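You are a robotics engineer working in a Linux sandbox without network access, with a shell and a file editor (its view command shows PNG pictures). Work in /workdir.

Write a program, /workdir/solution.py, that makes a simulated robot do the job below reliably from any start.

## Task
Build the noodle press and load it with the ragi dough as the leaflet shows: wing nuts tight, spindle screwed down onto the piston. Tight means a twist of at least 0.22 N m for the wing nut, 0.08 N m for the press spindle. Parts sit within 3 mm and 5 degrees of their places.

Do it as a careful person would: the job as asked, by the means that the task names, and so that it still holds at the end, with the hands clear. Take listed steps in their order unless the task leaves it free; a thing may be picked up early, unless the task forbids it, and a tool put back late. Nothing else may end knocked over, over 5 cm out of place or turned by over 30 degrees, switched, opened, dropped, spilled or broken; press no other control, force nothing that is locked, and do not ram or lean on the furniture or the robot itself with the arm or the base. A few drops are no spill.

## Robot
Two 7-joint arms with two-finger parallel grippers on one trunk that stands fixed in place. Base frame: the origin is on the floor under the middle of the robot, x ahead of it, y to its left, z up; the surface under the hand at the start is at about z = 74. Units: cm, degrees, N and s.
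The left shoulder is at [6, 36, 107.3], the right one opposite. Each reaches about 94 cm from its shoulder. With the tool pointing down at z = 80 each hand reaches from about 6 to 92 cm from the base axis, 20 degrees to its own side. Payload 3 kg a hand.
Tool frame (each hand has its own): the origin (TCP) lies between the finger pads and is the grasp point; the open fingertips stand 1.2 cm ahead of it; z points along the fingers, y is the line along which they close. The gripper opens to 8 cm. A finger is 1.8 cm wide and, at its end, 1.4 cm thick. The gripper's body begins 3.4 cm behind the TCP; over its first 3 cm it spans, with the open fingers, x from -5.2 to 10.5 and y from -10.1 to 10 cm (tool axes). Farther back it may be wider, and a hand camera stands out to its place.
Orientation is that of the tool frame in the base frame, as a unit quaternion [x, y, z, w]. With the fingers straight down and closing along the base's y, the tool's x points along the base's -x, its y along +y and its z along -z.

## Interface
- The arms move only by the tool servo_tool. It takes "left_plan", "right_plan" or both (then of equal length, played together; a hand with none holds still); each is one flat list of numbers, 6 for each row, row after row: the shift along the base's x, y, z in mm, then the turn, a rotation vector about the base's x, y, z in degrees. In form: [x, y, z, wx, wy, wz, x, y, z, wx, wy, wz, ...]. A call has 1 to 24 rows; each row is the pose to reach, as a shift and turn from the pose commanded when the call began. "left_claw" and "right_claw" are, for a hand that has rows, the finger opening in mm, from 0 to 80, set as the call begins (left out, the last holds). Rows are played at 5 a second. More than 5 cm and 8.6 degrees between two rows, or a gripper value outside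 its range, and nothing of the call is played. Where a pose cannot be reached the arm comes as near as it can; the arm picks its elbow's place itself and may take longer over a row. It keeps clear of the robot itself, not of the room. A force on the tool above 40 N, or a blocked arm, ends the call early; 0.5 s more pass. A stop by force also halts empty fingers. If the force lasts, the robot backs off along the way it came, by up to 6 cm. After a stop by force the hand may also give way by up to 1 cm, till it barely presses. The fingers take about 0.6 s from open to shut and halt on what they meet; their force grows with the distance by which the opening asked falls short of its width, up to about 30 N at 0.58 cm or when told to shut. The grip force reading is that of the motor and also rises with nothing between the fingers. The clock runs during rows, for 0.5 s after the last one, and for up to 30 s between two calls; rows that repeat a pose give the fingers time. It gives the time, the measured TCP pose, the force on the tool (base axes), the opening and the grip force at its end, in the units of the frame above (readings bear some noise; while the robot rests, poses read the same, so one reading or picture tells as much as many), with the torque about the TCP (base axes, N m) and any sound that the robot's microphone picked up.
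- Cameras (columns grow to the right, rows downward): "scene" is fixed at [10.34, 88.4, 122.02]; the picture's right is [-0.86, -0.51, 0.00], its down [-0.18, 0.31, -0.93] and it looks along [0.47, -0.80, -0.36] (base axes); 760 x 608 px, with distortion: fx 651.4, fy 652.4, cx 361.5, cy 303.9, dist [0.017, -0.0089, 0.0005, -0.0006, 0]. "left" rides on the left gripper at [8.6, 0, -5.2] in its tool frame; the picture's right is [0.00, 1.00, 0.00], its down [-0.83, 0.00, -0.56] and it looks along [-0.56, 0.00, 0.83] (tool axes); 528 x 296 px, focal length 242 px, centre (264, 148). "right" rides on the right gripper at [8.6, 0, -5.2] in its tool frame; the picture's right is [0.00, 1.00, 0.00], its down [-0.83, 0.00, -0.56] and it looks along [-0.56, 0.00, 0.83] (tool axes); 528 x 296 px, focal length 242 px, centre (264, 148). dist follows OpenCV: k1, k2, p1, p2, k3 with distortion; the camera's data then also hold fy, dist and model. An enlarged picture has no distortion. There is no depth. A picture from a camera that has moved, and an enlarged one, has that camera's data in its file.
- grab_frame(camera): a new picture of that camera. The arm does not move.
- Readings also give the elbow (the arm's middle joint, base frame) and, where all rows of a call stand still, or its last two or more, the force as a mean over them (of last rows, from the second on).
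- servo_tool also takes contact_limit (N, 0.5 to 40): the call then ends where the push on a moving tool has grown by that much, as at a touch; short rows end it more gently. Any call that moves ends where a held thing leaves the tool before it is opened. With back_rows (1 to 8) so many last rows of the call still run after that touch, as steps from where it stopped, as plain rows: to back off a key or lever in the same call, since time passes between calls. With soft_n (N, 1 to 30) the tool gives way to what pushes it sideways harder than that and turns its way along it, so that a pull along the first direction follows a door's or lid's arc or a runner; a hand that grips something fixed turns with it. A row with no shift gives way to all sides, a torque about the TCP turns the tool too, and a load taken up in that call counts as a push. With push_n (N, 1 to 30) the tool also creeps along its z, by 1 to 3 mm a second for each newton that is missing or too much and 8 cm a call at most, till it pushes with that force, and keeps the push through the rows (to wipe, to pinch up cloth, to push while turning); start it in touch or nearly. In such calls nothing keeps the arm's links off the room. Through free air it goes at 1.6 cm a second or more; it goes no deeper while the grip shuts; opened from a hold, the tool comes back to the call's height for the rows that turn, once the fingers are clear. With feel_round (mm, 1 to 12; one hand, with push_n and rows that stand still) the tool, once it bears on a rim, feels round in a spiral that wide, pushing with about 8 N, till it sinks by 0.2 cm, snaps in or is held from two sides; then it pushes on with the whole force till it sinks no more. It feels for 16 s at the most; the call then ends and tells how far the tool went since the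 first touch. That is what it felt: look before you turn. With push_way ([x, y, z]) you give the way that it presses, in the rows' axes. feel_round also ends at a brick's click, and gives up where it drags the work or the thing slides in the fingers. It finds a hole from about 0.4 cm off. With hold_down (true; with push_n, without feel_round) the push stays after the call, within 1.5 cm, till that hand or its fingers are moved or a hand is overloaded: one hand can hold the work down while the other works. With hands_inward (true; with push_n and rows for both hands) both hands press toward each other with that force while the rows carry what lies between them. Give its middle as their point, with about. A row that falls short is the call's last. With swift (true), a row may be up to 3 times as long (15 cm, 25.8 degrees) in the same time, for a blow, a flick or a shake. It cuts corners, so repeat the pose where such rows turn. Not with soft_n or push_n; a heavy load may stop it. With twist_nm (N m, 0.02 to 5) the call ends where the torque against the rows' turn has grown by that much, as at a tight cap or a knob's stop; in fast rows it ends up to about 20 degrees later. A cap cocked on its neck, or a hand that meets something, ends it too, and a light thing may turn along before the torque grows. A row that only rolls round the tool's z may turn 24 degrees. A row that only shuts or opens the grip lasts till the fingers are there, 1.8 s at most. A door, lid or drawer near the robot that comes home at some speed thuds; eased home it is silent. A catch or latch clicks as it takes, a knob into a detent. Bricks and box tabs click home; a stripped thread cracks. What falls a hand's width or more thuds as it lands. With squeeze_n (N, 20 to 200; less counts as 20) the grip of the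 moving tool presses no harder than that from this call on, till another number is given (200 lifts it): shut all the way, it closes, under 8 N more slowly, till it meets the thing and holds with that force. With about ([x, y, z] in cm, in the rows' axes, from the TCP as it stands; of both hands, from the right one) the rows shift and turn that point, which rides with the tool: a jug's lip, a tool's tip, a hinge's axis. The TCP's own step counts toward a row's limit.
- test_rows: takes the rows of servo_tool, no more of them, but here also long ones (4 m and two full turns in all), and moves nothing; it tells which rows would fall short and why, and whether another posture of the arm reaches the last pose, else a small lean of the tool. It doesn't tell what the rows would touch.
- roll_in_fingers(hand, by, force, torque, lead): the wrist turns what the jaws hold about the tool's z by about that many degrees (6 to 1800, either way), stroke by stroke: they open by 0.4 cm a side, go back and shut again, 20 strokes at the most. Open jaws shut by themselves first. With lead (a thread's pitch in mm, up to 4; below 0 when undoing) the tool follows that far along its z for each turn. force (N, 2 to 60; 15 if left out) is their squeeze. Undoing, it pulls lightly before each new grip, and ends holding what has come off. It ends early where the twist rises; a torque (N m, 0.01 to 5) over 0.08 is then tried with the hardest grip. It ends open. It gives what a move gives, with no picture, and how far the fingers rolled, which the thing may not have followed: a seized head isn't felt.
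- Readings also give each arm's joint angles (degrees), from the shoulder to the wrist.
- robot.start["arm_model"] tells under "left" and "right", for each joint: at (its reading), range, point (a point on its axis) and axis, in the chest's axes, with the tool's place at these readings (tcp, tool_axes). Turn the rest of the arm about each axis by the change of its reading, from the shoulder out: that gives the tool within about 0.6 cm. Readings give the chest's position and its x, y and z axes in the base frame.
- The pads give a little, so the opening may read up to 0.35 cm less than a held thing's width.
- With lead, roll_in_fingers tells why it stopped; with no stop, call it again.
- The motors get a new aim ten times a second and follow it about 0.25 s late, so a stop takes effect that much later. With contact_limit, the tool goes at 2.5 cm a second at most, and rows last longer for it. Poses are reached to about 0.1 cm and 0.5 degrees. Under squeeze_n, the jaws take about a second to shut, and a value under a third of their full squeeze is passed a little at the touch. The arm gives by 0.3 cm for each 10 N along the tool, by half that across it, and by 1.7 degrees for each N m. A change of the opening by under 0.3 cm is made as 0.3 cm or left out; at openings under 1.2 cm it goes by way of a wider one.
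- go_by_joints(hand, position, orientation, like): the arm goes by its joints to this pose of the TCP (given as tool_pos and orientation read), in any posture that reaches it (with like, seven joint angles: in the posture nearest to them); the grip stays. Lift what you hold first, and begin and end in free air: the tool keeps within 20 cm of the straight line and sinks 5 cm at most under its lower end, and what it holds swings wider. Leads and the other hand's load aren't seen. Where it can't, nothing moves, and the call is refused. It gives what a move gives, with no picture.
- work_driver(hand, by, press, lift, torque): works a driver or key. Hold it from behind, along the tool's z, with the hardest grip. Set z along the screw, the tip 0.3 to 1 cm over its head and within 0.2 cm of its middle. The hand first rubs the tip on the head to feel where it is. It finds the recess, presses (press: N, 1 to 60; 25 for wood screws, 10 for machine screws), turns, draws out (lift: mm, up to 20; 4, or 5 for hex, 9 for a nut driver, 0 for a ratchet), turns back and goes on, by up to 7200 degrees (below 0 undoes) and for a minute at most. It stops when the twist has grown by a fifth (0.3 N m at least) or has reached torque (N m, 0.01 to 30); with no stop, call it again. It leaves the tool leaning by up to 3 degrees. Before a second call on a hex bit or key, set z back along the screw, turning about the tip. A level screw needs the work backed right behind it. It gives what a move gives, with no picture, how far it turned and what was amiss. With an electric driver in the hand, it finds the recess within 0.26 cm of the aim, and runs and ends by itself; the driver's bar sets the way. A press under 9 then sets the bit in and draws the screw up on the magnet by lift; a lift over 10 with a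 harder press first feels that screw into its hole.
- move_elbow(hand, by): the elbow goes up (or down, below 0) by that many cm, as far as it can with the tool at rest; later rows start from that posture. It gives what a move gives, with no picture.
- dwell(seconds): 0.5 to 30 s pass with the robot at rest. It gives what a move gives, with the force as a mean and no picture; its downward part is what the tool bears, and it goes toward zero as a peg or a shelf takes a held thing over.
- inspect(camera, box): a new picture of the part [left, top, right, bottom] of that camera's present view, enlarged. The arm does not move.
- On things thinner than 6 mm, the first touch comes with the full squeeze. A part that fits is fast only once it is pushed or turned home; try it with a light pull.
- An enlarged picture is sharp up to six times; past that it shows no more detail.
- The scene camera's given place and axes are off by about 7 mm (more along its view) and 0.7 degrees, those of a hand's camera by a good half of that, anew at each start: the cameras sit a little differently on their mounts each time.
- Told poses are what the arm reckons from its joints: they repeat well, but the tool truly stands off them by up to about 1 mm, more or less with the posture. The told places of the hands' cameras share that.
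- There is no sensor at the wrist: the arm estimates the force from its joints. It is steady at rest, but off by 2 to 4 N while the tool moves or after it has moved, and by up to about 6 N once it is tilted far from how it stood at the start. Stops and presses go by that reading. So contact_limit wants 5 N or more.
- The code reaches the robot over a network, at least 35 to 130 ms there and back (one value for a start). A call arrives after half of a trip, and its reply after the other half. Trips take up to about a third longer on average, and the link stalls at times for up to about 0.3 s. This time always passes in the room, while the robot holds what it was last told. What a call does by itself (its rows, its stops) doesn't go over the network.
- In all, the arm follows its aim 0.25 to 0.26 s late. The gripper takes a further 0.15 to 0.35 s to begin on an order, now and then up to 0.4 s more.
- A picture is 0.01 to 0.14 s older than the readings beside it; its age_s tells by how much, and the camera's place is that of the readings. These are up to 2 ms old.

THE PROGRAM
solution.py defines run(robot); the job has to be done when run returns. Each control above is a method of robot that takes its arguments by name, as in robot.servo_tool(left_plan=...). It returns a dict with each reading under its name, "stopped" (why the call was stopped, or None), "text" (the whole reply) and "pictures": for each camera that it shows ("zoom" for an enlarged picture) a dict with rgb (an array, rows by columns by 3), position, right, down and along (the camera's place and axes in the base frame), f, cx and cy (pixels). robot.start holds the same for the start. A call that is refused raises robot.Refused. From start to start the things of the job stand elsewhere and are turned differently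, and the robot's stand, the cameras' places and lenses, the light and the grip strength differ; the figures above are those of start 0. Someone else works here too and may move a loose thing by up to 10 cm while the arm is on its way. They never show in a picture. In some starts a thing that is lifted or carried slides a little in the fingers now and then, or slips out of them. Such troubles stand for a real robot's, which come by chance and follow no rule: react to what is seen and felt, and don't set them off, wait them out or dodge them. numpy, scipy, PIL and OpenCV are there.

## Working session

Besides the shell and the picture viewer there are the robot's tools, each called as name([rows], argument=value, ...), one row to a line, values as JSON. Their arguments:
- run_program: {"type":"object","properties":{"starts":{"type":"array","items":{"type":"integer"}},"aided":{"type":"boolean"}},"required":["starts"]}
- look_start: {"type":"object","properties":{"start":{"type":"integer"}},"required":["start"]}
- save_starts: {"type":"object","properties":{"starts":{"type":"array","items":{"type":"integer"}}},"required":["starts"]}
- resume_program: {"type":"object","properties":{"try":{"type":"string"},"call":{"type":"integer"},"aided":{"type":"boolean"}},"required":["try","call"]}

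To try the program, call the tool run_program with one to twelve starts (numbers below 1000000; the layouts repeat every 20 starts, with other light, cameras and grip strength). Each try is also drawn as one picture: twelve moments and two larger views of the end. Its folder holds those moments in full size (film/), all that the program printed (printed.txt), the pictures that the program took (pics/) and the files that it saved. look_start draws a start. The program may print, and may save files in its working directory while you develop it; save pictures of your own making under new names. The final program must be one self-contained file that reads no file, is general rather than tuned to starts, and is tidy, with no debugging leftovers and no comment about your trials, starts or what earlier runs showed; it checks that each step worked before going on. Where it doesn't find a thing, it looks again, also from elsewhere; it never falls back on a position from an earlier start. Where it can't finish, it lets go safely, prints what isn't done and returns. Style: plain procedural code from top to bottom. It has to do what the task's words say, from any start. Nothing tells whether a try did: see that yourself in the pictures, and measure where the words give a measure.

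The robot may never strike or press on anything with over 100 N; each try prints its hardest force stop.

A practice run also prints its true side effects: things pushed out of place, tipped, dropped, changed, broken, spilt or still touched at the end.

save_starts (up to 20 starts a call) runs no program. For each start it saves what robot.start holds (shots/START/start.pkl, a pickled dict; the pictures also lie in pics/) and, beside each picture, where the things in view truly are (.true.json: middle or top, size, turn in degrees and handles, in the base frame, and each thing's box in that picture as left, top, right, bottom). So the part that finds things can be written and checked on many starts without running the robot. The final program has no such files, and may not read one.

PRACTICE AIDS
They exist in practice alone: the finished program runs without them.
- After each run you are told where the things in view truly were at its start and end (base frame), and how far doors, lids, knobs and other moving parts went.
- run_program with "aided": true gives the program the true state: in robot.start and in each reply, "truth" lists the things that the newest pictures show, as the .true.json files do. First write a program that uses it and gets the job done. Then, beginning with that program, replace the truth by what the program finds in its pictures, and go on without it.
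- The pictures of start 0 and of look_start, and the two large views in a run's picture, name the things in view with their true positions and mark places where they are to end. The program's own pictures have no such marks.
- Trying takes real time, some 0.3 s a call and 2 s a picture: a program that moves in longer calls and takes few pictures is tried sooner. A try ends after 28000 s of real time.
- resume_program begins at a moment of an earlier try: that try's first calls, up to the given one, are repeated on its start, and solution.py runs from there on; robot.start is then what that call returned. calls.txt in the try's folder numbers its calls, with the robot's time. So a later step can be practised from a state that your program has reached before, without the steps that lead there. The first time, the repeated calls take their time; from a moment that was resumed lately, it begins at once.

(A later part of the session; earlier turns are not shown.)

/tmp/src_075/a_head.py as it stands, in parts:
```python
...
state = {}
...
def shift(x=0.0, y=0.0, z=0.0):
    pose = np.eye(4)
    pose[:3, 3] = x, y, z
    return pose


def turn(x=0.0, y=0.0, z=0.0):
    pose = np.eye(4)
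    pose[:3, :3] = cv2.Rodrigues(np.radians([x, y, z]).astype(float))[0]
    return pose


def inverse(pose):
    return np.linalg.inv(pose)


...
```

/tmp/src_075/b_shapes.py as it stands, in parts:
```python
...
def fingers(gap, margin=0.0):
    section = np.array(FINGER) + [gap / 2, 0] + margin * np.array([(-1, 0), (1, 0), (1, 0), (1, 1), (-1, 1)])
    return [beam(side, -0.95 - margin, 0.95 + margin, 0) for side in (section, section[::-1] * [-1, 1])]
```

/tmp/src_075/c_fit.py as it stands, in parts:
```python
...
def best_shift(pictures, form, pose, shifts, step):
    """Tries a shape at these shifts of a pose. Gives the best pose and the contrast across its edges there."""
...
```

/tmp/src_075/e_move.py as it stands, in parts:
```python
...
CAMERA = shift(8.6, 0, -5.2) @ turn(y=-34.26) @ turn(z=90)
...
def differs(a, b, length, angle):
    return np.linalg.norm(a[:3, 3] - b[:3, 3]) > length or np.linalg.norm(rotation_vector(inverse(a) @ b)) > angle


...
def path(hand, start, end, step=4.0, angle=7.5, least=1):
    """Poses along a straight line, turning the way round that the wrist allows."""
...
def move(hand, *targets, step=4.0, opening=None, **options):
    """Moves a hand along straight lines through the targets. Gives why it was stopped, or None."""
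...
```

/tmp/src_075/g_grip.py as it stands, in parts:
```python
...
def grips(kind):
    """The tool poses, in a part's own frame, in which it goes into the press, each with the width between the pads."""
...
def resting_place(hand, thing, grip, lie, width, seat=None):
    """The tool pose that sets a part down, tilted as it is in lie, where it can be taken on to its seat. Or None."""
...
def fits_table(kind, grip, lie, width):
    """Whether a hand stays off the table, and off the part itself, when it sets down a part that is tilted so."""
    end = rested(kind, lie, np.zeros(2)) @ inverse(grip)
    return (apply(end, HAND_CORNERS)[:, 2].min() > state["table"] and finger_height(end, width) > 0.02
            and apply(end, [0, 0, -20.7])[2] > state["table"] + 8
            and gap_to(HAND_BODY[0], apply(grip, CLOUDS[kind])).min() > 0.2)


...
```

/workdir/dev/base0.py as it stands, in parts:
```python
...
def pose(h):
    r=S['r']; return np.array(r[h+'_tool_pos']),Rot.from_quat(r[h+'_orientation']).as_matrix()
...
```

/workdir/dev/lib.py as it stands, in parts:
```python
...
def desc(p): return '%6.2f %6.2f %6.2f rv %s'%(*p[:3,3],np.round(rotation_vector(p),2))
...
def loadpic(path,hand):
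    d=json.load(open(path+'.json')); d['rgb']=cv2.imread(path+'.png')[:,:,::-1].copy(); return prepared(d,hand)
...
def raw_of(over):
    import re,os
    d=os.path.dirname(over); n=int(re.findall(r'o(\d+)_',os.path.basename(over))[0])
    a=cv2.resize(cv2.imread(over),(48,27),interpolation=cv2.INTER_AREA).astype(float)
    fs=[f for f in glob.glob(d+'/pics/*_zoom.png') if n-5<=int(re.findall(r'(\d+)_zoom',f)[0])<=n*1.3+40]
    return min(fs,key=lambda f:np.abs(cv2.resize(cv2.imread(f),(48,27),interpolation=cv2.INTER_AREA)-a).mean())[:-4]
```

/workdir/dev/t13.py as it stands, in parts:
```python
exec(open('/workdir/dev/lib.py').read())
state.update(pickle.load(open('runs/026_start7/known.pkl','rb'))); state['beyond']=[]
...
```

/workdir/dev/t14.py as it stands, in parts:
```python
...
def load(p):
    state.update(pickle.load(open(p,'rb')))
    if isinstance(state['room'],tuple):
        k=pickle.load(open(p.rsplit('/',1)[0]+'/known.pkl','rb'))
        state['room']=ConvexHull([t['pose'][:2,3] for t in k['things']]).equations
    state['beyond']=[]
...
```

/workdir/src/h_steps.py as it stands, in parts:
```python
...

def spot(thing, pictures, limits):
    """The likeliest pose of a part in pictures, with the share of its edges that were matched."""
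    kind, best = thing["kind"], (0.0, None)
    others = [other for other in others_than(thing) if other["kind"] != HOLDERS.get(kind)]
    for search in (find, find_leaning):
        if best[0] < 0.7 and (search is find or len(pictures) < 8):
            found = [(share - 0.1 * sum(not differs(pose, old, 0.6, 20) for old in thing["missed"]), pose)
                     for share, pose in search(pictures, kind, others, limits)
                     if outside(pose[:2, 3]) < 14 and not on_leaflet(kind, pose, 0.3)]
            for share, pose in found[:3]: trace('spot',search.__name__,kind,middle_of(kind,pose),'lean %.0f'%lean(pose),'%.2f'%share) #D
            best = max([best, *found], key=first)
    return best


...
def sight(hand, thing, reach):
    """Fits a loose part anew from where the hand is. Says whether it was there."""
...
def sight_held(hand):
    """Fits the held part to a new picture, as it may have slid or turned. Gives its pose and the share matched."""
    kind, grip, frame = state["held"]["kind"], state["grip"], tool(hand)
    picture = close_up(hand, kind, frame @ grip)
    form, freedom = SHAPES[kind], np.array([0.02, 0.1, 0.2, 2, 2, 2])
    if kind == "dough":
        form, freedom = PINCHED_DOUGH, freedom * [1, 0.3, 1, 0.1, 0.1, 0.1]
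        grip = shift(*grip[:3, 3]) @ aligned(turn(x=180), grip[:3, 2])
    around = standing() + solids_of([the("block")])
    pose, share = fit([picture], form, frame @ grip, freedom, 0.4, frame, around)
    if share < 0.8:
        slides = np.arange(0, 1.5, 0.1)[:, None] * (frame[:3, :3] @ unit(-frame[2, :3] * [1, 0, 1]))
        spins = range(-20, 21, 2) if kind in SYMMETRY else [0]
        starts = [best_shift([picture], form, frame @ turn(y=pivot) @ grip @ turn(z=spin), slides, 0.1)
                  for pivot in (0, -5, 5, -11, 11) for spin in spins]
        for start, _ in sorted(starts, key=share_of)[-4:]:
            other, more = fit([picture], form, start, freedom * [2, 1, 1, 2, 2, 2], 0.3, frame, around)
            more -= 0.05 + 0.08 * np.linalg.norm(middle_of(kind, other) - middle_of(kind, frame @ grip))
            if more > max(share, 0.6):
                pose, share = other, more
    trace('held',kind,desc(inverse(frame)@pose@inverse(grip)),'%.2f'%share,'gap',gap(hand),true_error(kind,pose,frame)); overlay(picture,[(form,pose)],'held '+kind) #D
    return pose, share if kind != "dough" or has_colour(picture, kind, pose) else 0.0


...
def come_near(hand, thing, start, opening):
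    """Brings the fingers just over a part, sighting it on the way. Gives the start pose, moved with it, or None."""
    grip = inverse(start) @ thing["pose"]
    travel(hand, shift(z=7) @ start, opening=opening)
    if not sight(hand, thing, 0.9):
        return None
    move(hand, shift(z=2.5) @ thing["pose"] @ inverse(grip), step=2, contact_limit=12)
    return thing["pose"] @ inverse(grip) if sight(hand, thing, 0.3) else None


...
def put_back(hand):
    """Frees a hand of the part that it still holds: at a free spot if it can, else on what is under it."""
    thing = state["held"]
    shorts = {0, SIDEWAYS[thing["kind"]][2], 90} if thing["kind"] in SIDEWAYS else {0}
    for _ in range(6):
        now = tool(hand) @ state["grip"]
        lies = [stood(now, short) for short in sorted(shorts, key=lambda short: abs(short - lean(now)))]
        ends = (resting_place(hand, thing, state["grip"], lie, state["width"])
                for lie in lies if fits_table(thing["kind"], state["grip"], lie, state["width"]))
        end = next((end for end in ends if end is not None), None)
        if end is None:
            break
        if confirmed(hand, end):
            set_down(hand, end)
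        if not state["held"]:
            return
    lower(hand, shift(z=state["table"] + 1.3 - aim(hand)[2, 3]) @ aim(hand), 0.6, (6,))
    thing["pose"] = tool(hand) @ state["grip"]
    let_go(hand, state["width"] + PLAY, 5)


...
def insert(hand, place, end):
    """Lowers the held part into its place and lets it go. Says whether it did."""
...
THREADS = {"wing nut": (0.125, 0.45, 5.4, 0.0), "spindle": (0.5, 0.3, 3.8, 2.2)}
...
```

View /tmp/m1.png

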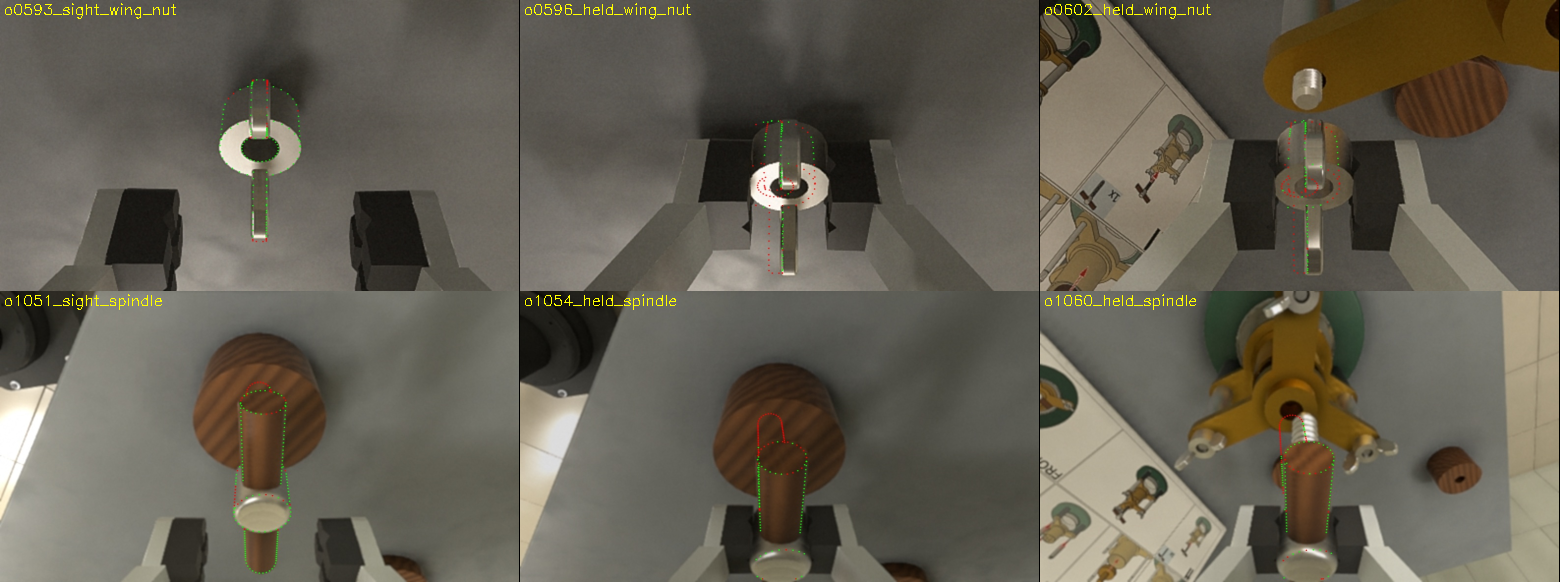

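```bash
cd /workdir && python - <<'E'
import sys
sys.path.insert(0,'/workdir/dev'); from sub import *
sub('h_steps.py','''                  for pivot in (0, -5, 5, -11, 11) for spin in spins]
        for start, _ in sorted(starts, key=share_of)[-4:]:
''','''                  for pivot in (0, -5, 5, -11, 11) for spin in spins]
        sides = np.arange(-0.4, 0.41, 0.05)[:, None] * frame[:3, 1]
        rolled = [best_shift([picture], form, frame @ turn(x=angle) @ grip, sides, 0.1)
                  for angle in range(-8, 9, 2) if kind in THREADS]
        for start, _ in sorted(starts, key=share_of)[-4:] + sorted(rolled, key=share_of)[-3:]:
''')
sub('h_steps.py','''        ends = (resting_place(hand, thing, state["grip"], lie, state["width"])
                for lie in lies if fits_table(thing["kind"], state["grip"], lie, state["width"]))
''','''        fitting = [lie for lie in lies if fits_table(thing["kind"], state["grip"], lie, state["width"])]
        ends = (resting_place(hand, thing, state["grip"], lie, state["width"]) for lie in fitting + lies[:1])
''')
sub('h_steps.py','''def spot(thing, pictures, limits):''','''def times_missed(thing, pose):
    return sum(not differs(pose, old, 0.6, 20) for old in thing["missed"])


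def spot(thing, pictures, limits):''')
sub('h_steps.py','''(share - 0.1 * sum(not differs(pose, old, 0.6, 20) for old in thing["missed"]), pose)''','''(share - 0.1 * times_missed(thing, pose), pose)''')
sub('h_steps.py','''    if not sight(hand, thing, 0.9):
        return None
    move(hand, shift(z=2.5) @ thing["pose"] @ inverse(grip), step=2, contact_limit=12)
    return thing["pose"] @ inverse(grip) if sight(hand, thing, 0.3) else None
''','''    if sight(hand, thing, 0.9):
        move(hand, shift(z=2.5) @ thing["pose"] @ inverse(grip), step=2, contact_limit=12)
        if sight(hand, thing, 0.3):
            return thing["pose"] @ inverse(grip)
    if times_missed(thing, thing["pose"]) > 1:
        state["beyond"].append((hand, start))
    return None
''')
E
cat > dev/t40.py <<'E'
exec(open('dev/t14.py').read().split("if __name__")[0])
_ov=overlay
def overlay(*a,**k): pass
def true_error(*a): return ''
def trace(*a): pass
def case(run_,pk,over,kind,g,perts):
    load(f'runs/{run_}/{pk}.pkl'); 
    hand='left'
    f=raw_of(f'runs/{run_}/{over}')
    pic=loadpic(f,hand)
    frame=pic['told']@inverse(CAMERA)
    pic['blockers']=[({"solids": fingers(g, 0.15), "middle": np.zeros(3), "radius": 9}, frame)]
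    globals()['tool']=lambda h: frame
    globals()['gap']=lambda h: g
    globals()['close_up']=lambda *a: pic
    state['held']={'kind':kind}
    g0=inverse(grips(kind)[0][0]); ims=[]
    for p in perts:
        state['grip']=p@g0
        t=time.time(); pose,share=sight_held(hand)
        print(run_,kind,desc(p),'->',desc(inverse(frame)@pose@inverse(g0)),'%.2f'%share,'%.1fs'%(time.time()-t))
perts=[shift(y=y)@turn(x=r) for y,r in ((0,0),(-0.33,0),(0.33,0),(-0.2,0),(0.2,0),(0,5),(0,-5),(0.1,3),(-0.1,-3),(0.1,-3),(-0.1,3))]
case('075_start184','s12','o0602_held_wing_nut.jpg','wing nut',1.64,perts)
case('075_start184','s12','o0596_held_wing_nut.jpg','wing nut',1.64,perts)
case('075_start191','s15','o1060_held_spindle.jpg','spindle',1.91,perts)
case('075_start191','s15','o1054_held_spindle.jpg','spindle',1.91,perts)
E
python dev/t40.py
```

```text
075_start184 wing nut   0.00   0.00   0.00 rv [0. 0. 0.] ->  -0.00   0.07  -0.04 rv [ 0.32 -0.13  0.76] 0.88 0.0s
075_start184 wing nut   0.00  -0.33   0.00 rv [0. 0. 0.] ->   0.01   0.09  -0.04 rv [ 1.34 -0.26 -0.21] 0.81 0.3s
075_start184 wing nut   0.00   0.33   0.00 rv [0. 0. 0.] ->   0.01   0.10  -0.04 rv [ 0.53 -0.31 -0.25] 0.86 0.4s
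075_start184 wing nut   0.00  -0.20   0.00 rv [0. 0. 0.] ->   0.01   0.10  -0.04 rv [ 0.71 -0.44 -0.26] 0.83 0.3s
075_start184 wing nut   0.00   0.20   0.00 rv [0. 0. 0.] ->   0.00   0.10  -0.04 rv [ 0.61 -0.33 -0.28] 0.93 0.0s
075_start184 wing nut   0.00   0.00   0.00 rv [5. 0. 0.] ->  -0.00   0.07  -0.03 rv [1.43 0.04 0.79] 0.90 0.0s
075_start184 wing nut   0.00   0.00   0.00 rv [-5.  0.  0.] ->   0.00   0.10  -0.03 rv [-0.14 -0.37 -0.34] 0.93 0.0s
075_start184 wing nut   0.00   0.10   0.00 rv [3. 0. 0.] ->   0.00   0.10  -0.03 rv [ 1.4  -0.32 -0.23] 0.90 0.0s
075_start184 wing nut   0.00  -0.10   0.00 rv [-3.  0.  0.] ->   0.01   0.10  -0.04 rv [ 0.62 -0.39 -0.29] 0.85 0.3s
075_start184 wing nut   0.00   0.10   0.00 rv [-3.  0.  0.] ->   0.00   0.10  -0.04 rv [ 0.17 -0.33 -0.32] 0.92 0.0s
075_start184 wing nut   0.00  -0.10   0.00 rv [3. 0. 0.] ->   0.01   0.10  -0.04 rv [ 0.62 -0.4  -0.29] 0.85 0.3s
075_start184 wing nut   0.00   0.00   0.00 rv [0. 0. 0.] ->   0.00   0.10  -0.03 rv [ 0.08 -0.8  -0.16] 0.91 0.0s
075_start184 wing nut   0.00  -0.33   0.00 rv [0. 0. 0.] ->   0.01   0.10  -0.03 rv [-0.07 -1.28 -0.23] 0.82 0.3s
075_start184 wing nut   0.00   0.33   0.00 rv [0. 0. 0.] ->   0.01   0.10  -0.03 rv [ 0.28 -1.19 -0.16] 0.82 0.3s
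075_start184 wing nut   0.00  -0.20   0.00 rv [0. 0. 0.] ->   0.01   0.10  -0.03 rv [ 0.15 -1.17 -0.21] 0.82 0.3s
075_start184 wing nut   0.00   0.20   0.00 rv [0. 0. 0.] ->   0.00   0.10  -0.03 rv [ 0.14 -0.75 -0.21] 0.89 0.0s
075_start184 wing nut   0.00   0.00   0.00 rv [5. 0. 0.] ->   0.00   0.10  -0.03 rv [ 1.42 -0.6  -0.24] 0.88 0.0s
075_start184 wing nut   0.00   0.00   0.00 rv [-5.  0.  0.] ->   0.00   0.10  -0.03 rv [-0.85 -0.95 -0.27] 0.88 0.0s
075_start184 wing nut   0.00   0.10   0.00 rv [3. 0. 0.] ->   0.00   0.10  -0.03 rv [ 0.73 -0.73 -0.1 ] 0.89 0.0s
075_start184 wing nut   0.00  -0.10   0.00 rv [-3.  0.  0.] ->   0.01   0.10  -0.03 rv [ 0.25 -1.15 -0.2 ] 0.83 0.3s
075_start184 wing nut   0.00   0.10   0.00 rv [-3.  0.  0.] ->   0.00   0.10  -0.03 rv [-0.45 -0.87 -0.22] 0.88 0.0s
075_start184 wing nut   0.00  -0.10   0.00 rv [3. 0. 0.] ->   0.01   0.10  -0.03 rv [-0.13 -1.24 -0.25] 0.83 0.3s
075_start191 spindle   0.00   0.00   0.00 rv [0. 0. 0.] ->  -0.00  -0.04  -0.22 rv [-0.24 -0.83 -0.16] 0.87 0.0s
075_start191 spindle   0.00  -0.33   0.00 rv [0. 0. 0.] ->  -0.01  -0.04  -0.20 rv [ 0.04 -0.87 -0.18] 0.80 0.4s
075_start191 spindle   0.00   0.33   0.00 rv [0. 0. 0.] ->  -0.01  -0.06  -0.20 rv [-0.38 -0.89  0.13] 0.79 0.4s
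075_start191 spindle   0.00  -0.20   0.00 rv [0. 0. 0.] ->  -0.00  -0.08  -0.22 rv [-0.4  -0.89  0.45] 0.84 0.0s
075_start191 spindle   0.00   0.20   0.00 rv [0. 0. 0.] ->  -0.01  -0.06  -0.20 rv [-0.42 -0.9   0.24] 0.81 0.4s
075_start191 spindle   0.00   0.00   0.00 rv [5. 0. 0.] ->  -0.01  -0.05  -0.20 rv [-0.39 -0.89  0.07] 0.80 0.4s
075_start191 spindle   0.00   0.00   0.00 rv [-5.  0.  0.] ->  -0.01  -0.05  -0.20 rv [-0.39 -0.89  0.07] 0.80 0.4s
075_start191 spindle   0.00   0.10   0.00 rv [3. 0. 0.] ->  -0.00  -0.01  -0.22 rv [ 0.27 -0.82 -0.61] 0.87 0.0s
075_start191 spindle   0.00  -0.10   0.00 rv [-3.  0.  0.] ->  -0.00  -0.07  -0.22 rv [-0.59 -0.85  0.28] 0.85 0.0s
075_start191 spindle   0.00   0.10   0.00 rv [-3.  0.  0.] ->  -0.02  -0.05  -0.19 rv [-0.21 -0.94  0.06] 0.79 0.4s
075_start191 spindle   0.00  -0.10   0.00 rv [3. 0. 0.] ->  -0.01  -0.07  -0.20 rv [-0.5  -0.93  0.28] 0.81 0.4s
075_start191 spindle   0.00   0.00   0.00 rv [0. 0. 0.] ->   0.00  -0.05  -0.14 rv [1.08 0.61 0.08] 0.80 0.0s
075_start191 spindle   0.00  -0.33   0.00 rv [0. 0. 0.] ->   0.01  -0.07  -0.18 rv [ 5.14 -0.09  0.05] 0.77 0.3s
075_start191 spindle   0.00   0.33   0.00 rv [0. 0. 0.] ->   0.02  -0.05  -0.18 rv [ 0.06  0.15 -0.07] 0.77 0.3s
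075_start191 spindle   0.00  -0.20   0.00 rv [0. 0. 0.] ->   0.00  -0.09  -0.12 rv [0.65 0.29 0.04] 0.75 0.3s
075_start191 spindle   0.00   0.20   0.00 rv [0. 0. 0.] ->   0.01   0.11  -0.11 rv [ 0.4   1.16 -2.27] 0.70 0.3s
075_start191 spindle   0.00   0.00   0.00 rv [5. 0. 0.] ->   0.00  -0.06  -0.18 rv [5.26 0.11 0.61] 0.84 0.0s
075_start191 spindle   0.00   0.00   0.00 rv [-5.  0.  0.] ->   0.00  -0.04  -0.13 rv [-4.04  0.75 -0.31] 0.76 0.3s
075_start191 spindle   0.00   0.10   0.00 rv [3. 0. 0.] ->   0.00  -0.02  -0.19 rv [ 3.94 -0.13 -0.07] 0.86 0.0s
075_start191 spindle   0.00  -0.10   0.00 rv [-3.  0.  0.] ->   0.00  -0.06  -0.12 rv [-2.22  0.67 -0.32] 0.80 0.3s
075_start191 spindle   0.00   0.10   0.00 rv [-3.  0.  0.] ->   0.00   0.00  -0.13 rv [-1.94  0.8  -0.85] 0.78 0.3s
075_start191 spindle   0.00  -0.10   0.00 rv [3. 0. 0.] ->   0.00  -0.04  -0.20 rv [ 3.71 -0.53 -0.5 ] 0.84 0.0s
```

```bash
cd /workdir && ./final.sh; awk 'length>122' solution.py; wc solution.py; cat src/a_head.py src/b_shapes.py | grep -v '#D$'
```

```text
unused ['WING', 'filled', 'run']
 2008 12655 96985 solution.py
"""Builds the noodle press and loads it with the dough, in the order of the leaflet.

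Lengths are in cm and angles in degrees. A pose is a 4 x 4 matrix in the robot's base frame.
Parts are found by fitting the edges of their known shapes to the hand cameras' pictures.
"""
from itertools import chain, islice, product

import cv2
import numpy as np
from scipy.ndimage import grey_erosion, maximum_filter1d, uniform_filter1d
from scipy.spatial import ConvexHull, cKDTree
from scipy.spatial.transform import Rotation

HANDS = ("left", "right")
UP = np.array([0.0, 0, 1])
state = {}


# ---------------------------------------------------------------- poses

def shift(x=0.0, y=0.0, z=0.0):
    pose = np.eye(4)
    pose[:3, 3] = x, y, z
    return pose


def turn(x=0.0, y=0.0, z=0.0):
    pose = np.eye(4)
    pose[:3, :3] = cv2.Rodrigues(np.radians([x, y, z]).astype(float))[0]
    return pose


def inverse(pose):
    return np.linalg.inv(pose)


def apply(pose, points):
    return np.asarray(points, float) @ pose[:3, :3].T + pose[:3, 3]


def rotation_vector(pose):
    return Rotation.from_matrix(pose[:3, :3]).as_rotvec(degrees=True)


def unit(vectors):
    return vectors / (np.linalg.norm(vectors, axis=-1, keepdims=True) + 1e-12)


def first(items):
    return items[0]


def heading(vector):
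    return float(np.degrees(np.arctan2(vector[1], vector[0])))


def wrap(angle, period=360.0):
    return (angle + period / 2) % period - period / 2


def distance(a, b):
    """The level distance between the origins of two poses."""
    return float(np.linalg.norm(a[:2, 3] - b[:2, 3]))


def lean(pose):
    """The angle between a pose's z axis and the vertical."""
    return float(np.degrees(np.arccos(np.clip(abs(pose[2, 2]), 0, 1))))


def aligned(pose, axis):
    """The pose, turned about its origin the shortest way until its z axis, or the opposite, is this one."""
    axis = axis * np.sign(pose[:3, 2] @ axis)
    across = np.cross(pose[:3, 2], axis)
    angle = np.degrees(np.arcsin(min(1.0, np.linalg.norm(across))))
    return shift(*pose[:3, 3]) @ turn(*unit(across) * angle) @ shift(*-pose[:3, 3]) @ pose


def pointing_down(place, yaw, tilt=0.0):
    """A tool pose. The camera looks along the yaw; a positive tilt raises it."""
    return shift(*place) @ turn(z=yaw) @ turn(y=tilt) @ np.diag([-1.0, 1, -1, 1])


# ---------------------------------------------------------------- shapes

def solid_of(outline, profile, holes=(), at=np.eye(4), creases=(0, -1), spacing=0.15):
    """A convex solid: an anticlockwise outline, scaled at each (height, scale) of a profile.

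    It is kept as face planes and as points along its edges, each with the edge's direction, the
    normals of the two faces that meet there and whether it is a crease, which shows even where
    it is no outline. Holes are (x, y, radius) and count only as edges on the two end faces.
    """
    outline = np.asarray(outline, float)
    rings = [np.c_[outline * scale, np.full(len(outline), height)] for height, scale in profile]
    walls = [unit(np.cross(np.roll(low, -1, 0) - low, high - low)) for low, high in zip(rings, rings[1:])]
    up = np.tile([0.0, 0, 1], (len(outline), 1))
    runs = []
    for i, (ring, below, above) in enumerate(zip(rings, [-up, *walls], [*walls, up])):
        faces = (above, below) if i else (below, above)
        runs.append((ring, np.roll(ring, -1, 0), *faces, i in creases or i - len(rings) in creases))
    for low, high, wall in zip(rings, rings[1:], walls):
        runs.append((low, high, np.roll(wall, 1, 0), wall, False))
    for x, y, radius in holes:
        rim = circle(radius, x, y)
        for (height, _), side in ((profile[0], -1), (profile[-1], 1)):
            ring, face = np.c_[rim, np.full(len(rim), height)], np.tile([0.0, 0, side], (len(rim), 1))
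            runs.append((ring, np.roll(ring, -1, 0), face, face, True))
    edges = []
    for starts, ends, faces, others, crease in runs:
        counts = np.maximum(1, np.round(np.linalg.norm(ends - starts, axis=1) / spacing)).astype(int)
        which = np.repeat(np.arange(len(starts)), counts)
        parts = np.concatenate([(np.arange(count) + 0.5) / count for count in counts])[:, None]
        vectors = [v[which] @ at[:3, :3].T for v in (unit(ends - starts), faces, others)]
        points = apply(at, starts[which] + (ends - starts)[which] * parts)
        edges.append(np.c_[points, *vectors, np.full(len(which), crease)])
    planes = np.vstack([*(np.c_[wall, -(wall * ring).sum(1)] for wall, ring in zip(walls, rings)),
                        [0, 0, 1, -profile[-1][0]], [0, 0, -1, profile[0][0]]])
    return {"edges": np.vstack(edges), "planes": planes @ inverse(at), "corners": apply(at, np.vstack(rings))}


def circle(radius, x=0.0, y=0.0):
    angles = np.linspace(0, 2 * np.pi, int(np.clip(radius * 20, 28, 72)), endpoint=False)
    return np.c_[np.cos(angles), np.sin(angles)] * radius / np.cos(angles[1] / 2) ** 0.5 + [x, y]


def lathe(*profile, hole=0.0, **more):
    """A round solid through the given (radius, height) points."""
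    first = profile[0][0]
    return solid_of(circle(first), [(z, r / first) for r, z in profile], [(0, 0, hole)] if hole else (), **more)


def drum(radius, bottom, top, **more):
    return lathe((radius, bottom), (radius, top), **more)


def slab(outline, bottom, top, **more):
    return solid_of(outline, [(bottom, 1), (top, 1)], **more)


def box(xs, ys, zs, **more):
    return slab([(xs[0], ys[0]), (xs[1], ys[0]), (xs[1], ys[1]), (xs[0], ys[1])], *zs, **more)


def gap_to(solid, points):
    """How far the points lie outside a solid; below zero inside."""
    return (points @ solid["planes"][:, :3].T + solid["planes"][:, 3]).max(1)


def placed(solid, pose):
    edges = solid["edges"]
    vectors = [edges[:, i:i + 3] @ pose[:3, :3].T for i in (3, 6, 9)]
    return {"edges": np.c_[apply(pose, edges[:, :3]), *vectors, edges[:, 12]], "planes": solid["planes"] @ inverse(pose),
            "corners": apply(pose, solid["corners"])}


def shape(*solids):
    """Joins solids, leaving out the edges that lie in or on another one of them."""
    edges = []
    for solid in solids:
        own = solid["edges"]
        inward = own[:, :3] - 0.03 * own[:, 6:9] + 0.03 * own[:, 9:12]
        keep = np.ones(len(own), bool)
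        for other in solids:
            if other is not solid:
                keep &= gap_to(other, inward) > 0
        edges.append(own[keep])
    corners = np.vstack([solid["corners"] for solid in solids])
    middle = (corners.min(0) + corners.max(0)) / 2
    return {"solids": solids, "edges": np.vstack(edges), "middle": middle,
            "radius": float(np.linalg.norm(corners - middle, axis=1).max())}


def three_arms(inner):
    angles = np.linspace(-np.pi / 2, np.pi / 2, 25)
    tip = np.c_[ROD_CIRCLE + 1.3 * np.cos(angles), 1.3 * np.sin(angles)]
    outline = np.vstack([[inner, -1.3], tip, [inner, 1.3]])
    return [slab(outline, 0, PLATE, holes=[(ROD_CIRCLE, 0, 0.44)], at=turn(z=a)) for a in (0, 120, 240)]


ROD_CIRCLE = 6.8
ROD_TOP = 15.92
BASE_TOP = 1.74
LEG = 5.5
SLEEVE = 6.2
PLATE = 0.8
FLANGE = 1.15
SPINDLE_BAR = 7.55
SOCKET = 0.8
RODS = [turn(z=a) @ shift(ROD_CIRCLE) for a in (0, 120, 240)]
CRADLE = BASE_TOP + LEG
BARREL = CRADLE + PLATE - FLANGE
MOUTH = BARREL + 6.0
HEAD = CRADLE + PLATE + SLEEVE

# The steps of the leaflet: each part and its place in the frame of the press base.
STEPS = [
    ("dish", shift(z=BASE_TOP)),
    *[("leg", rod @ shift(z=BASE_TOP)) for rod in RODS],
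    ("cradle", shift(z=CRADLE)),
    ("barrel", shift(z=BARREL)),
    ("die", shift(z=BARREL + 0.3)),
    ("dough", shift(z=BARREL + 0.55)),
    ("piston", shift(z=BARREL + 3.6)),
    *[("sleeve", rod @ shift(z=CRADLE + PLATE)) for rod in RODS],
    ("head plate", shift(z=HEAD)),
    *[("wing nut", rod @ shift(z=HEAD + PLATE)) for rod in RODS],
    ("spindle", shift(z=BARREL + 6.8)),
]
FILLING = ("die", "dough", "piston")
# The height at which each part first meets the press, and the lowest to which the tool can follow it.
ENTRY = {"dish": 2.2, "barrel": CRADLE + PLATE, "spindle": HEAD + 2.0, **dict.fromkeys(FILLING, MOUTH),
         **dict.fromkeys(("leg", "cradle", "sleeve", "head plate", "wing nut"), ROD_TOP)}
LOWEST = {**dict.fromkeys(("leg", "cradle"), ROD_TOP - 3.0), **dict.fromkeys(FILLING, MOUTH + 1.35)}

WING = [(0.6, 0.35), (0.9, 0.35), (1.42, 0.48), (1.98, 1.3), (2.07, 1.55), (1.97, 2.05), (1.68, 2.19),
        (1.18, 1.97), (0.6, 0.96)]

DISC = shape(lathe((8.77, -0.04), (8.77, 1.47), (8.57, BASE_TOP), creases=()), drum(4.6, BASE_TOP, 2.18, hole=4.34))
POSTS = shape(*[lathe((0.4, BASE_TOP), (0.4, ROD_TOP - 1.05), (0.4, ROD_TOP - 0.17), (0.3, ROD_TOP),
                      at=rod, creases=(1, -1), spacing=0.25) for rod in RODS])
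LEAFLET = shift(z=0.2) @ turn(y=27.5)
HANDLE = shape(drum(0.67, -4.0, 4.0, at=shift(z=SPINDLE_BAR) @ turn(y=90)))
SHAPES = {
    "base": shape(*DISC["solids"], *POSTS["solids"]),
    "leg": shape(drum(1.15, 0, LEG, hole=0.44)),
    "dish": shape(lathe((3.85, 0), (4.98, 2.37), hole=4.68)),
    "cradle": shape(drum(4.0, 0, PLATE, hole=2.81), *three_arms(3.5)),
    "barrel": shape(drum(2.73, 0, 6.0, hole=2.55), drum(3.21, FLANGE, 1.56)),
    "die": shape(drum(2.36, 0.07, 1.15, hole=2.21)),
    "dough": shape(lathe((1.7, 0), (1.92, 0.3), (1.92, 2.77), (1.65, 3.1), creases=())),
    "piston": shape(drum(2.34, 0.1, 0.92), drum(0.78, 0.92, 3.14)),
    "sleeve": shape(drum(0.9, 0, SLEEVE, hole=0.44)),
    "head plate": shape(drum(2.6, 0, PLATE), drum(1.7, PLATE, 2.0, hole=0.73), *three_arms(2.0)),
    "wing nut": shape(drum(0.88, 0, 1.12, hole=0.4),
                      *[slab(WING, -0.15, 0.15, at=turn(z=a) @ turn(x=90)) for a in (0, 180)]),
    "spindle": shape(drum(0.7, 0, 6.6, creases=()), drum(0.98, 6.6, 8.4), *HANDLE["solids"]),
    "saucer": shape(lathe((2.6, 0), (4.2, 0.7))),
    "pad": shape(drum(3.9, 0, 1.4)),
    "block": shape(drum(3.15, 0, 4.05, hole=0.8)),
    "leaflet": shape(box((0, 0.3), (-21, 21), (0, 29.7), at=LEAFLET, spacing=0.6)),
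}
SPINDLE_CORE = shape(drum(0.54, -0.15, 6.6, creases=()), *SHAPES["spindle"]["solids"][1:])
PINCHED_DOUGH = shape(solid_of(circle(1.92) * [1, 0.94], [(0, 0.89), (0.3, 1), (2.77, 1), (3.1, 0.86)], creases=()))
# How much nearer to the hand's camera the pinched dough's middle lies than its outline suggests.
DOUGH_BULGE = 0.15
BARREL_WALL = shape(*[box((2.57, 2.73), (-0.36, 0.36), (0, 6.0), at=turn(z=a), spacing=5) for a in range(0, 360, 15)])


def middle_of(kind, pose):
    return apply(pose, SHAPES[kind]["middle"])


def filled(form):
    """Points all over the surface of a shape."""
    corners = np.vstack([solid["corners"] for solid in form["solids"]])
    cell = float(np.clip(form["radius"] / 16, 0.4, 1.0))
    axes = [np.arange(low, high + cell, cell) for low, high in zip(corners.min(0), corners.max(0))]
    grid = np.stack(np.meshgrid(*axes), -1).reshape(-1, 3)
    points = [corners, form["edges"][:, :3]]
    for solid in form["solids"]:
        gaps = grid @ solid["planes"][:, :3].T + solid["planes"][:, 3]
        near = np.abs(gaps.max(1)) < cell / 2
        faces = solid["planes"][gaps[near].argmax(1), :3]
        flat = grid[near] - faces * gaps[near].max(1)[:, None]
        points.append(flat[gap_to(solid, flat) < 0.01])
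    points = np.vstack(points)
    return points[np.unique(np.round(points / 0.3), axis=0, return_index=True)[1]]


CLOUDS = {kind: filled(form) for kind, form in SHAPES.items()}


def beam(section, low, high, axis):
    """A convex section, given in the other two axes in their turn, drawn out along the x or the y axis."""
    frame = np.eye(4)
    frame[:3, :3] = np.roll(np.eye(3), -1 - axis, 1)
    return slab(section, low, high, at=frame, spacing=5)


# The gripper without its fingers, in the tool frame: body, side box, camera, stalk, flange and plug.
HAND_BODY = [
    beam([(-11, -3.1), (-6, -2.6), (-3.4, -1.8), (-3.4, 1.8), (-6, 2.6), (-11, 3.1)], -10.2, 10.2, 1),
    box((-5.2, 0), (-1.6, 1.6), (-8.3, -4.5), spacing=5),
    box((7.9, 10.9), (-1.3, 1.3), (-8.0, -4.3), spacing=5),
    beam([(-10, 2), (-8, 2), (-5.5, 9), (-7.5, 9)], -0.7, 0.7, 1),
    box((-3.6, 3.6), (-8.8, 0), (-15.5, -11), spacing=5),
    box((-2, 2), (0, 10.5), (-13, -8), spacing=5),
    drum(4.5, -22, -11, spacing=5),
]
HAND_CORNERS = np.vstack([solid["corners"] for solid in HAND_BODY])
FINGER = [(0, -3.7), (2.6, -3.7), (2.6, -2.5), (1.4, 1.2), (0, 1.2)]


def fingers(gap, margin=0.0):
    section = np.array(FINGER) + [gap / 2, 0] + margin * np.array([(-1, 0), (1, 0), (1, 0), (1, 1), (-1, 1)])
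    return [beam(side, -0.95 - margin, 0.95 + margin, 0) for side in (section, section[::-1] * [-1, 1])]
```

```bash
cd /workdir && grep -v '#D$' src/d_find.py; grep -n "trace\|overlay\|show(\|save(\|open(\|pickle" solution.py
```

```text
# ---------------------------------------------------------------- finding things on the table

def lying(radius, length):
    return shift(z=radius) @ turn(y=90) @ shift(z=-length / 2)


# The ways in which each thing can rest: its pose over a point of the table, the height of its
# plainest edges, and the turn after which it looks the same again (0 if it is round).
RESTS = {
    "leaflet": [(np.eye(4), 0.3, 360)],
    "base": [(np.eye(4), 1.4, 120)],
    "cradle": [(shift(z=1.4), 2.2, 120), (np.eye(4), PLATE, 120)],
    "head plate": [(np.eye(4), PLATE, 120)],
    "dish": [(np.eye(4), 2.37, 0)],
    "spindle": [(shift(z=SOCKET), SPINDLE_BAR + SOCKET, 180), (turn(y=-2) @ lying(0.85, 8.4) @ turn(z=90), 0.9, 360)],
    "barrel": [(np.eye(4), 6.0, 0), (shift(z=3.0) @ turn(y=96) @ shift(z=-3), 3.0, 360)],
    "dough": [(shift(z=0.4), 3.3, 0), (np.eye(4), 2.9, 0), (lying(1.92, 3.1), 1.92, 180)],
    "piston": [(np.eye(4), 0.9, 0), (shift(z=1.92) @ turn(y=125) @ shift(z=-0.92), 1.9, 360)],
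    "die": [(np.eye(4), 1.2, 0)],
    "leg": [(np.eye(4), LEG, 0), (lying(1.15, LEG), 1.15, 180)],
    "sleeve": [(np.eye(4), SLEEVE, 0), (lying(0.9, SLEEVE), 0.9, 180)],
    "wing nut": [(lying(0.86, 2.2) @ turn(z=90), 1.0, 360), (np.eye(4), 1.3, 180)],
}
WORK_AREA = (15, 100, -55, 85)
COUNTS = {"leg": 3, "sleeve": 3, "wing nut": 3}
HOLDERS = {"cradle": "pad", "dough": "saucer", "spindle": "block"}
COLOURS = {"leaflet": "pale", "base": "green", "cradle": "brass", "head plate": "brass", "dish": "steel",
           "spindle": "brown", "barrel": "brass", "dough": "brown", "piston": "brass", "die": "steel",
           "leg": "black", "sleeve": "steel", "wing nut": "steel"}


def colour_of(picture, form, pose):
    """Warmth, greenness and lightness just inside a shape's edges, against the picture as a whole."""
    edges = outline_of(form, apply(inverse(pose), camera(picture)[:3, 3]))
    edges = edges[(edges[:, 6:9] != edges[:, 9:12]).any(1)]
    points = apply(pose, edges[:, :3] - 0.12 * (edges[:, 6:9] + edges[:, 9:12]))
    pixels = project(picture, points[in_view(picture, points)])[0]
    if len(pixels) < 5:
        return np.zeros(3)
    inside = sample(picture["smooth"], pixels[None])[0]
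    around = picture["smooth"][::8, ::8].reshape(-1, 3)
    around = around[np.ptp(around, axis=1) <= max(0.5, np.percentile(np.ptp(around, axis=1), 10))]
    mix = np.array([[1, 0, -1], [-1, 1, 0], [1, 1, 1]]).T / [1 + TINT, 1 + TINT, 3]
    return np.median(inside @ mix, axis=0) - np.median(around @ mix, axis=0)


def has_colour(picture, kind, pose):
    warm, green, light = colour_of(picture, HANDLE if kind == "spindle" else SHAPES[kind], pose)
    return {"green": green > 0.06, "brass": warm > 0.5, "brown": 0.15 < warm < 0.8 and green < -0.08,
            "black": light < -0.25 and abs(warm) < 0.3, "pale": light > 0.1 and warm < 0.5,
            "steel": warm < 0.4 and abs(green) < 0.15 and light > -0.3}[COLOURS[kind]]


def edge_map(picture, height, area, cell):
    """The edge directions of a picture laid onto a level plane, as doubled angles."""
    xs, ys = np.arange(area[0], area[1], cell), np.arange(area[2], area[3], cell)
    pixels = project(picture, np.stack(np.broadcast_arrays(xs[:, None], ys[None], height), -1))[0]
    flat = cv2.GaussianBlur(sample(picture["smooth"], pixels), (0, 0), 0.8)
    dx, dy = cv2.Sobel(flat, -1, 0, 1) / 8, cv2.Sobel(flat, -1, 1, 0) / 8
    cosine, sine = (dx * dx - dy * dy).sum(2), 2 * (dx * dy).sum(2)
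    power = np.hypot(cosine, sine) + 1e-9
    scale = in_frame(picture, pixels) / (power + 0.03 * np.sqrt(power))
    return (cosine * scale).astype(np.float32), (sine * scale).astype(np.float32)


def stencil(form, pose, level, cell):
    """The doubled angles of a shape's edges near one height, as seen from straight above."""
    edges = outline_of(form, apply(inverse(pose), [0, 0, 200.0]))
    points, directions = apply(pose, edges[:, :3]), edges[:, 3:6] @ pose[:3, :3].T
    keep = (np.abs(points[:, 2] - level) < 0.95) & (np.abs(directions[:, 2]) < 0.7)
    cells = np.round(points[keep, :2] / cell).astype(int)
    angles = 2 * np.arctan2(directions[keep, 0], -directions[keep, 1])
    half = np.abs(cells).max()
    layers = np.zeros((2, 2 * half + 1, 2 * half + 1), np.float32)
    for layer, values in zip(layers, (np.cos(angles), np.sin(angles))):
        np.add.at(layer, tuple((cells + half).T), values / len(cells))
    return layers


def covered_area(picture, height, limits):
    eye = camera(picture)
    size = np.array(picture["rgb"].shape[1::-1])
    rays = np.c_[(np.array([[0, 0], [0, 1], [1, 0], [1, 1]]) * size - picture["centre"]) / picture["f"], np.ones(4)]
    rays = rays @ eye[:3, :3].T
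    corners = eye[:3, 3] + rays * ((height - eye[2, 3]) / np.minimum(rays[:, 2], -0.2))[:, None]
    low, high = np.maximum(corners.min(0)[:2], limits[::2]), np.minimum(corners.max(0)[:2], limits[1::2])
    return low[0], high[0], low[1], high[1]


def candidates(picture, kind, rest, limits):
    """Poses at which a thing's plainest edges would explain edges of the picture, with their scores."""
    resting, level, period = rest
    form = SHAPES[kind]
    cell = 0.12 if form["radius"] < 4.5 else 0.2 if form["radius"] < 20 else 0.35
    area = covered_area(picture, state["table"] + level, limits)
    if min(area[1] - area[0], area[3] - area[2]) < 2:
        return []
    maps = edge_map(picture, state["table"] + level, area, cell)
    yaws = np.arange(0, period, 100 * cell / form["radius"] * 1.8) if period and kind != "base" else [0.0]
    if kind == "leaflet":
        yaws = np.arange(-30, 30.1, 1.5)
    best, best_yaw = np.full(maps[0].shape, -1.0), np.zeros(maps[0].shape)
    for yaw in yaws:
        layers = stencil(form, turn(z=yaw) @ resting, level, cell)
        score = sum(cv2.filter2D(a, -1, b, borderType=cv2.BORDER_CONSTANT) for a, b in zip(maps, layers))
        best_yaw[score > best] = yaw
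        best = np.maximum(best, score)
    window = np.ones((2 * int(1.0 / cell) + 1,) * 2, np.uint8)
    peaks = np.argwhere((best >= cv2.dilate(best, window)) & (best > 0.18))
    found = []
    for i, j in sorted(peaks, key=lambda peak: -best[tuple(peak)])[:12]:
        pose = shift(area[0] + i * cell, area[2] + j * cell, state["table"]) @ turn(z=best_yaw[i, j]) @ resting
        if has_colour(picture, kind, pose):
            found.append((float(best[i, j]), pose))
    return found


def showing(pictures, kind, pose):
    """The pictures in which a thing at this pose would show."""
    if kind == "leaflet":
        return [p for p in pictures if len(visible_edges(p, SHAPES[kind], pose)[0]) > 15]
    return [p for p in pictures if in_frame(p, project(p, middle_of(kind, pose))[0])]


def the(kind):
    return next(thing for thing in state["things"] if thing["kind"] == kind)


def others_than(thing):
    return [other for other in state["things"] if other is not thing]


def apart_from(thing):
    """The other things, leaving out the holder on which this one stands."""
    return [other for other in others_than(thing) if other["kind"] != HOLDERS.get(thing["kind"])
            or distance(other["pose"], thing["pose"]) > 1.5 or lean(thing["pose"]) > 10]


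def solids_of(things):
    return [(SHAPES[thing["kind"]], thing["pose"]) for thing in things]


def refined(pictures, kind, pose, others, reach=0.5):
    """Fits a thing that rests on the table. Gives its pose and the share of its edges that were matched."""
    form, blockers = SHAPES[kind], solids_of(others)
    if kind == "leaflet":
        return fit(pictures, form, pose, [2, 2, 0.05, 0.05, 0.5, 5], 2 * reach, pose, blockers)
    frame = shift(*apply(pose, form["middle"])) @ turn(z=heading(pose[:3, 2]))
    freedom = [1, 1, 0.3 if kind in ("dough", "spindle") else 0.1, 0.2, 0.2, 15]
    if kind in ("wing nut", "spindle") and lean(pose) > 45:
        freedom = [1, 1, 0.1, 8, 1, 15]
    elif kind == "spindle":
        blockers.append((SHAPES["block"], shift(z=-SOCKET) @ pose))
    forms = (form, SPINDLE_CORE) if kind == "spindle" else (form,)
    return max((fit(pictures, form, pose, freedom, reach, frame, blockers) for form in forms), key=share_of)


def overlaps(kind, pose, others):
    """Whether a thing at this pose would stand in the place of another one, rather than just graze it."""
    points = apply(pose, np.vstack([SHAPES[kind]["edges"][::5, :3], SHAPES[kind]["middle"]]))
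    for form, other in solids_of(others):
        local = apply(inverse(other), points)
        if form is SHAPES[kind] and np.linalg.norm(local[-1] - form["middle"]) < 1.2:
            return True
        if np.linalg.norm(local - form["middle"], axis=1).min() < form["radius"]:
            inside = np.min([gap_to(solid, local) for solid in form["solids"]], axis=0) < -0.25
            if inside[-1] or inside.mean() > 0.06:
                return True
    return False


def on_leaflet(kind, pose, margin):
    """Whether a part at this pose would lie behind the leaflet's face or this near it, and so be just a mark on it."""
    x, y, _ = apply(inverse(the("leaflet")["pose"] @ LEAFLET), middle_of(kind, pose))
    return x > -margin and abs(y) < 21 + margin


def distinct(kind, results):
    kept = []
    for share, pose in sorted(results, key=first, reverse=True):
        if not overlaps(kind, pose, [{"kind": kind, "pose": other} for _, other in kept]):
            kept.append((share, pose))
    return kept


def find(pictures, kind, others, limits=WORK_AREA, rests=None):
    """Everything in the pictures that could be of this kind, as (share of matched edges, pose), the best first."""
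    seen = sorted(((score, number, pose) for number, rest in enumerate(rests or RESTS[kind]) for picture in pictures
                   for score, pose in candidates(picture, kind, rest, limits)), key=first, reverse=True)
    tried, results = [], []
    for _, number, pose in seen:
        if len(tried) >= 6 + 4 * COUNTS.get(kind, 1):
            break
        if any(number == n and distance(pose, p) < 1.0 for n, p in tried) or overlaps(kind, pose, others):
            continue
        views = showing(pictures, kind, pose)
        middle, eyes = apply(pose, [SHAPES[kind]["middle"]]), [camera(view)[:3, 3] for view in views]
        if all(any(hidden(form, other, eye, middle, 0)[0] for form, other in solids_of(others)) for eye in eyes):
            continue
        tried.append((number, pose))
        if kind == "leaflet":
            pose = best_shift(views, SHAPES[kind], pose, np.arange(-30, 30, 0.4)[:, None] * pose[:3, 1], 0.6)[0]
        pose, share = refined(showing(pictures, kind, pose), kind, pose, others)
        if not overlaps(kind, pose, others):
            results.append((share, pose))
    return distinct(kind, results)


def fit_freely(pictures, kind, pose, others, tilts):
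    """The best fit of a part that may lie any way, starting from a pose with each of these tilts."""
    middle = shift(*middle_of(kind, pose))
    return max((fit(pictures, SHAPES[kind], middle @ tilt @ inverse(middle) @ pose, [1, 1, 1, 12, 12, 12], 0.6, middle,
                    solids_of(others)) for tilt in tilts), key=share_of)


def find_leaning(pictures, kind, others, limits):
    """Like find, for a part that may lean on something or lie on the press."""
    form, (x, y), results = SHAPES[kind], the("base")["pose"][:2, 3], []
    tilts = [np.eye(4), *(turn(z=a) @ turn(y=b) @ turn(z=-a) for a in range(0, 360, 45) for b in (11, 26))]
    press = max(limits[0], x - 10), min(limits[1], x + 10), max(limits[2], y - 10), min(limits[3], y + 10)
    for height, area in ((1.0, limits), (CRADLE + 2, press), (HEAD + 0.5, press)):
        seen = [(score, picture, level + height, pose) for resting, level, period in RESTS[kind] for picture in pictures
                for score, pose in candidates(picture, kind, (shift(z=height) @ resting, level + height, period), area)]
        for _, picture, level, pose in sorted(seen, key=first, reverse=True)[:10]:
            pivot = shift(*middle_of(kind, pose)[:2], state["table"] + level)
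            ray = pivot[:3, 3] - camera(picture)[:3, 3]
            shifts = np.arange(-2.5, 2.6, 0.2)[:, None] * ray / ray[2]
            tilted = [pivot @ tilt @ inverse(pivot) @ pose for tilt in tilts]
            pose = max((best_shift(pictures, form, start, shifts, 0.2) for start in tilted), key=share_of)[0]
            pose, share = fit_freely(pictures, kind, pose, others, tilts[:1])
            if share > 0.35:
                pose, share = fit_freely(pictures, kind, pose, others, tilts)
            shown, whole = (sum(len(visible_edges(view, form, pose, blockers)[0]) for view in pictures)
                            for blockers in (solids_of(others), ()))
            share *= min(1.0, 1.4 * shown / (whole + 1))
            firm = [other for other in others if share < 0.55 or "place" in other or other["kind"] == kind]
            sunk = apply(pose, CLOUDS[kind])[:, 2].min() < state["table"] - 0.3
            if not (sunk or on_leaflet(kind, pose, 2.5) or overlaps(kind, pose, firm)):
                results.append((share, pose))
    return distinct(kind, results)
```

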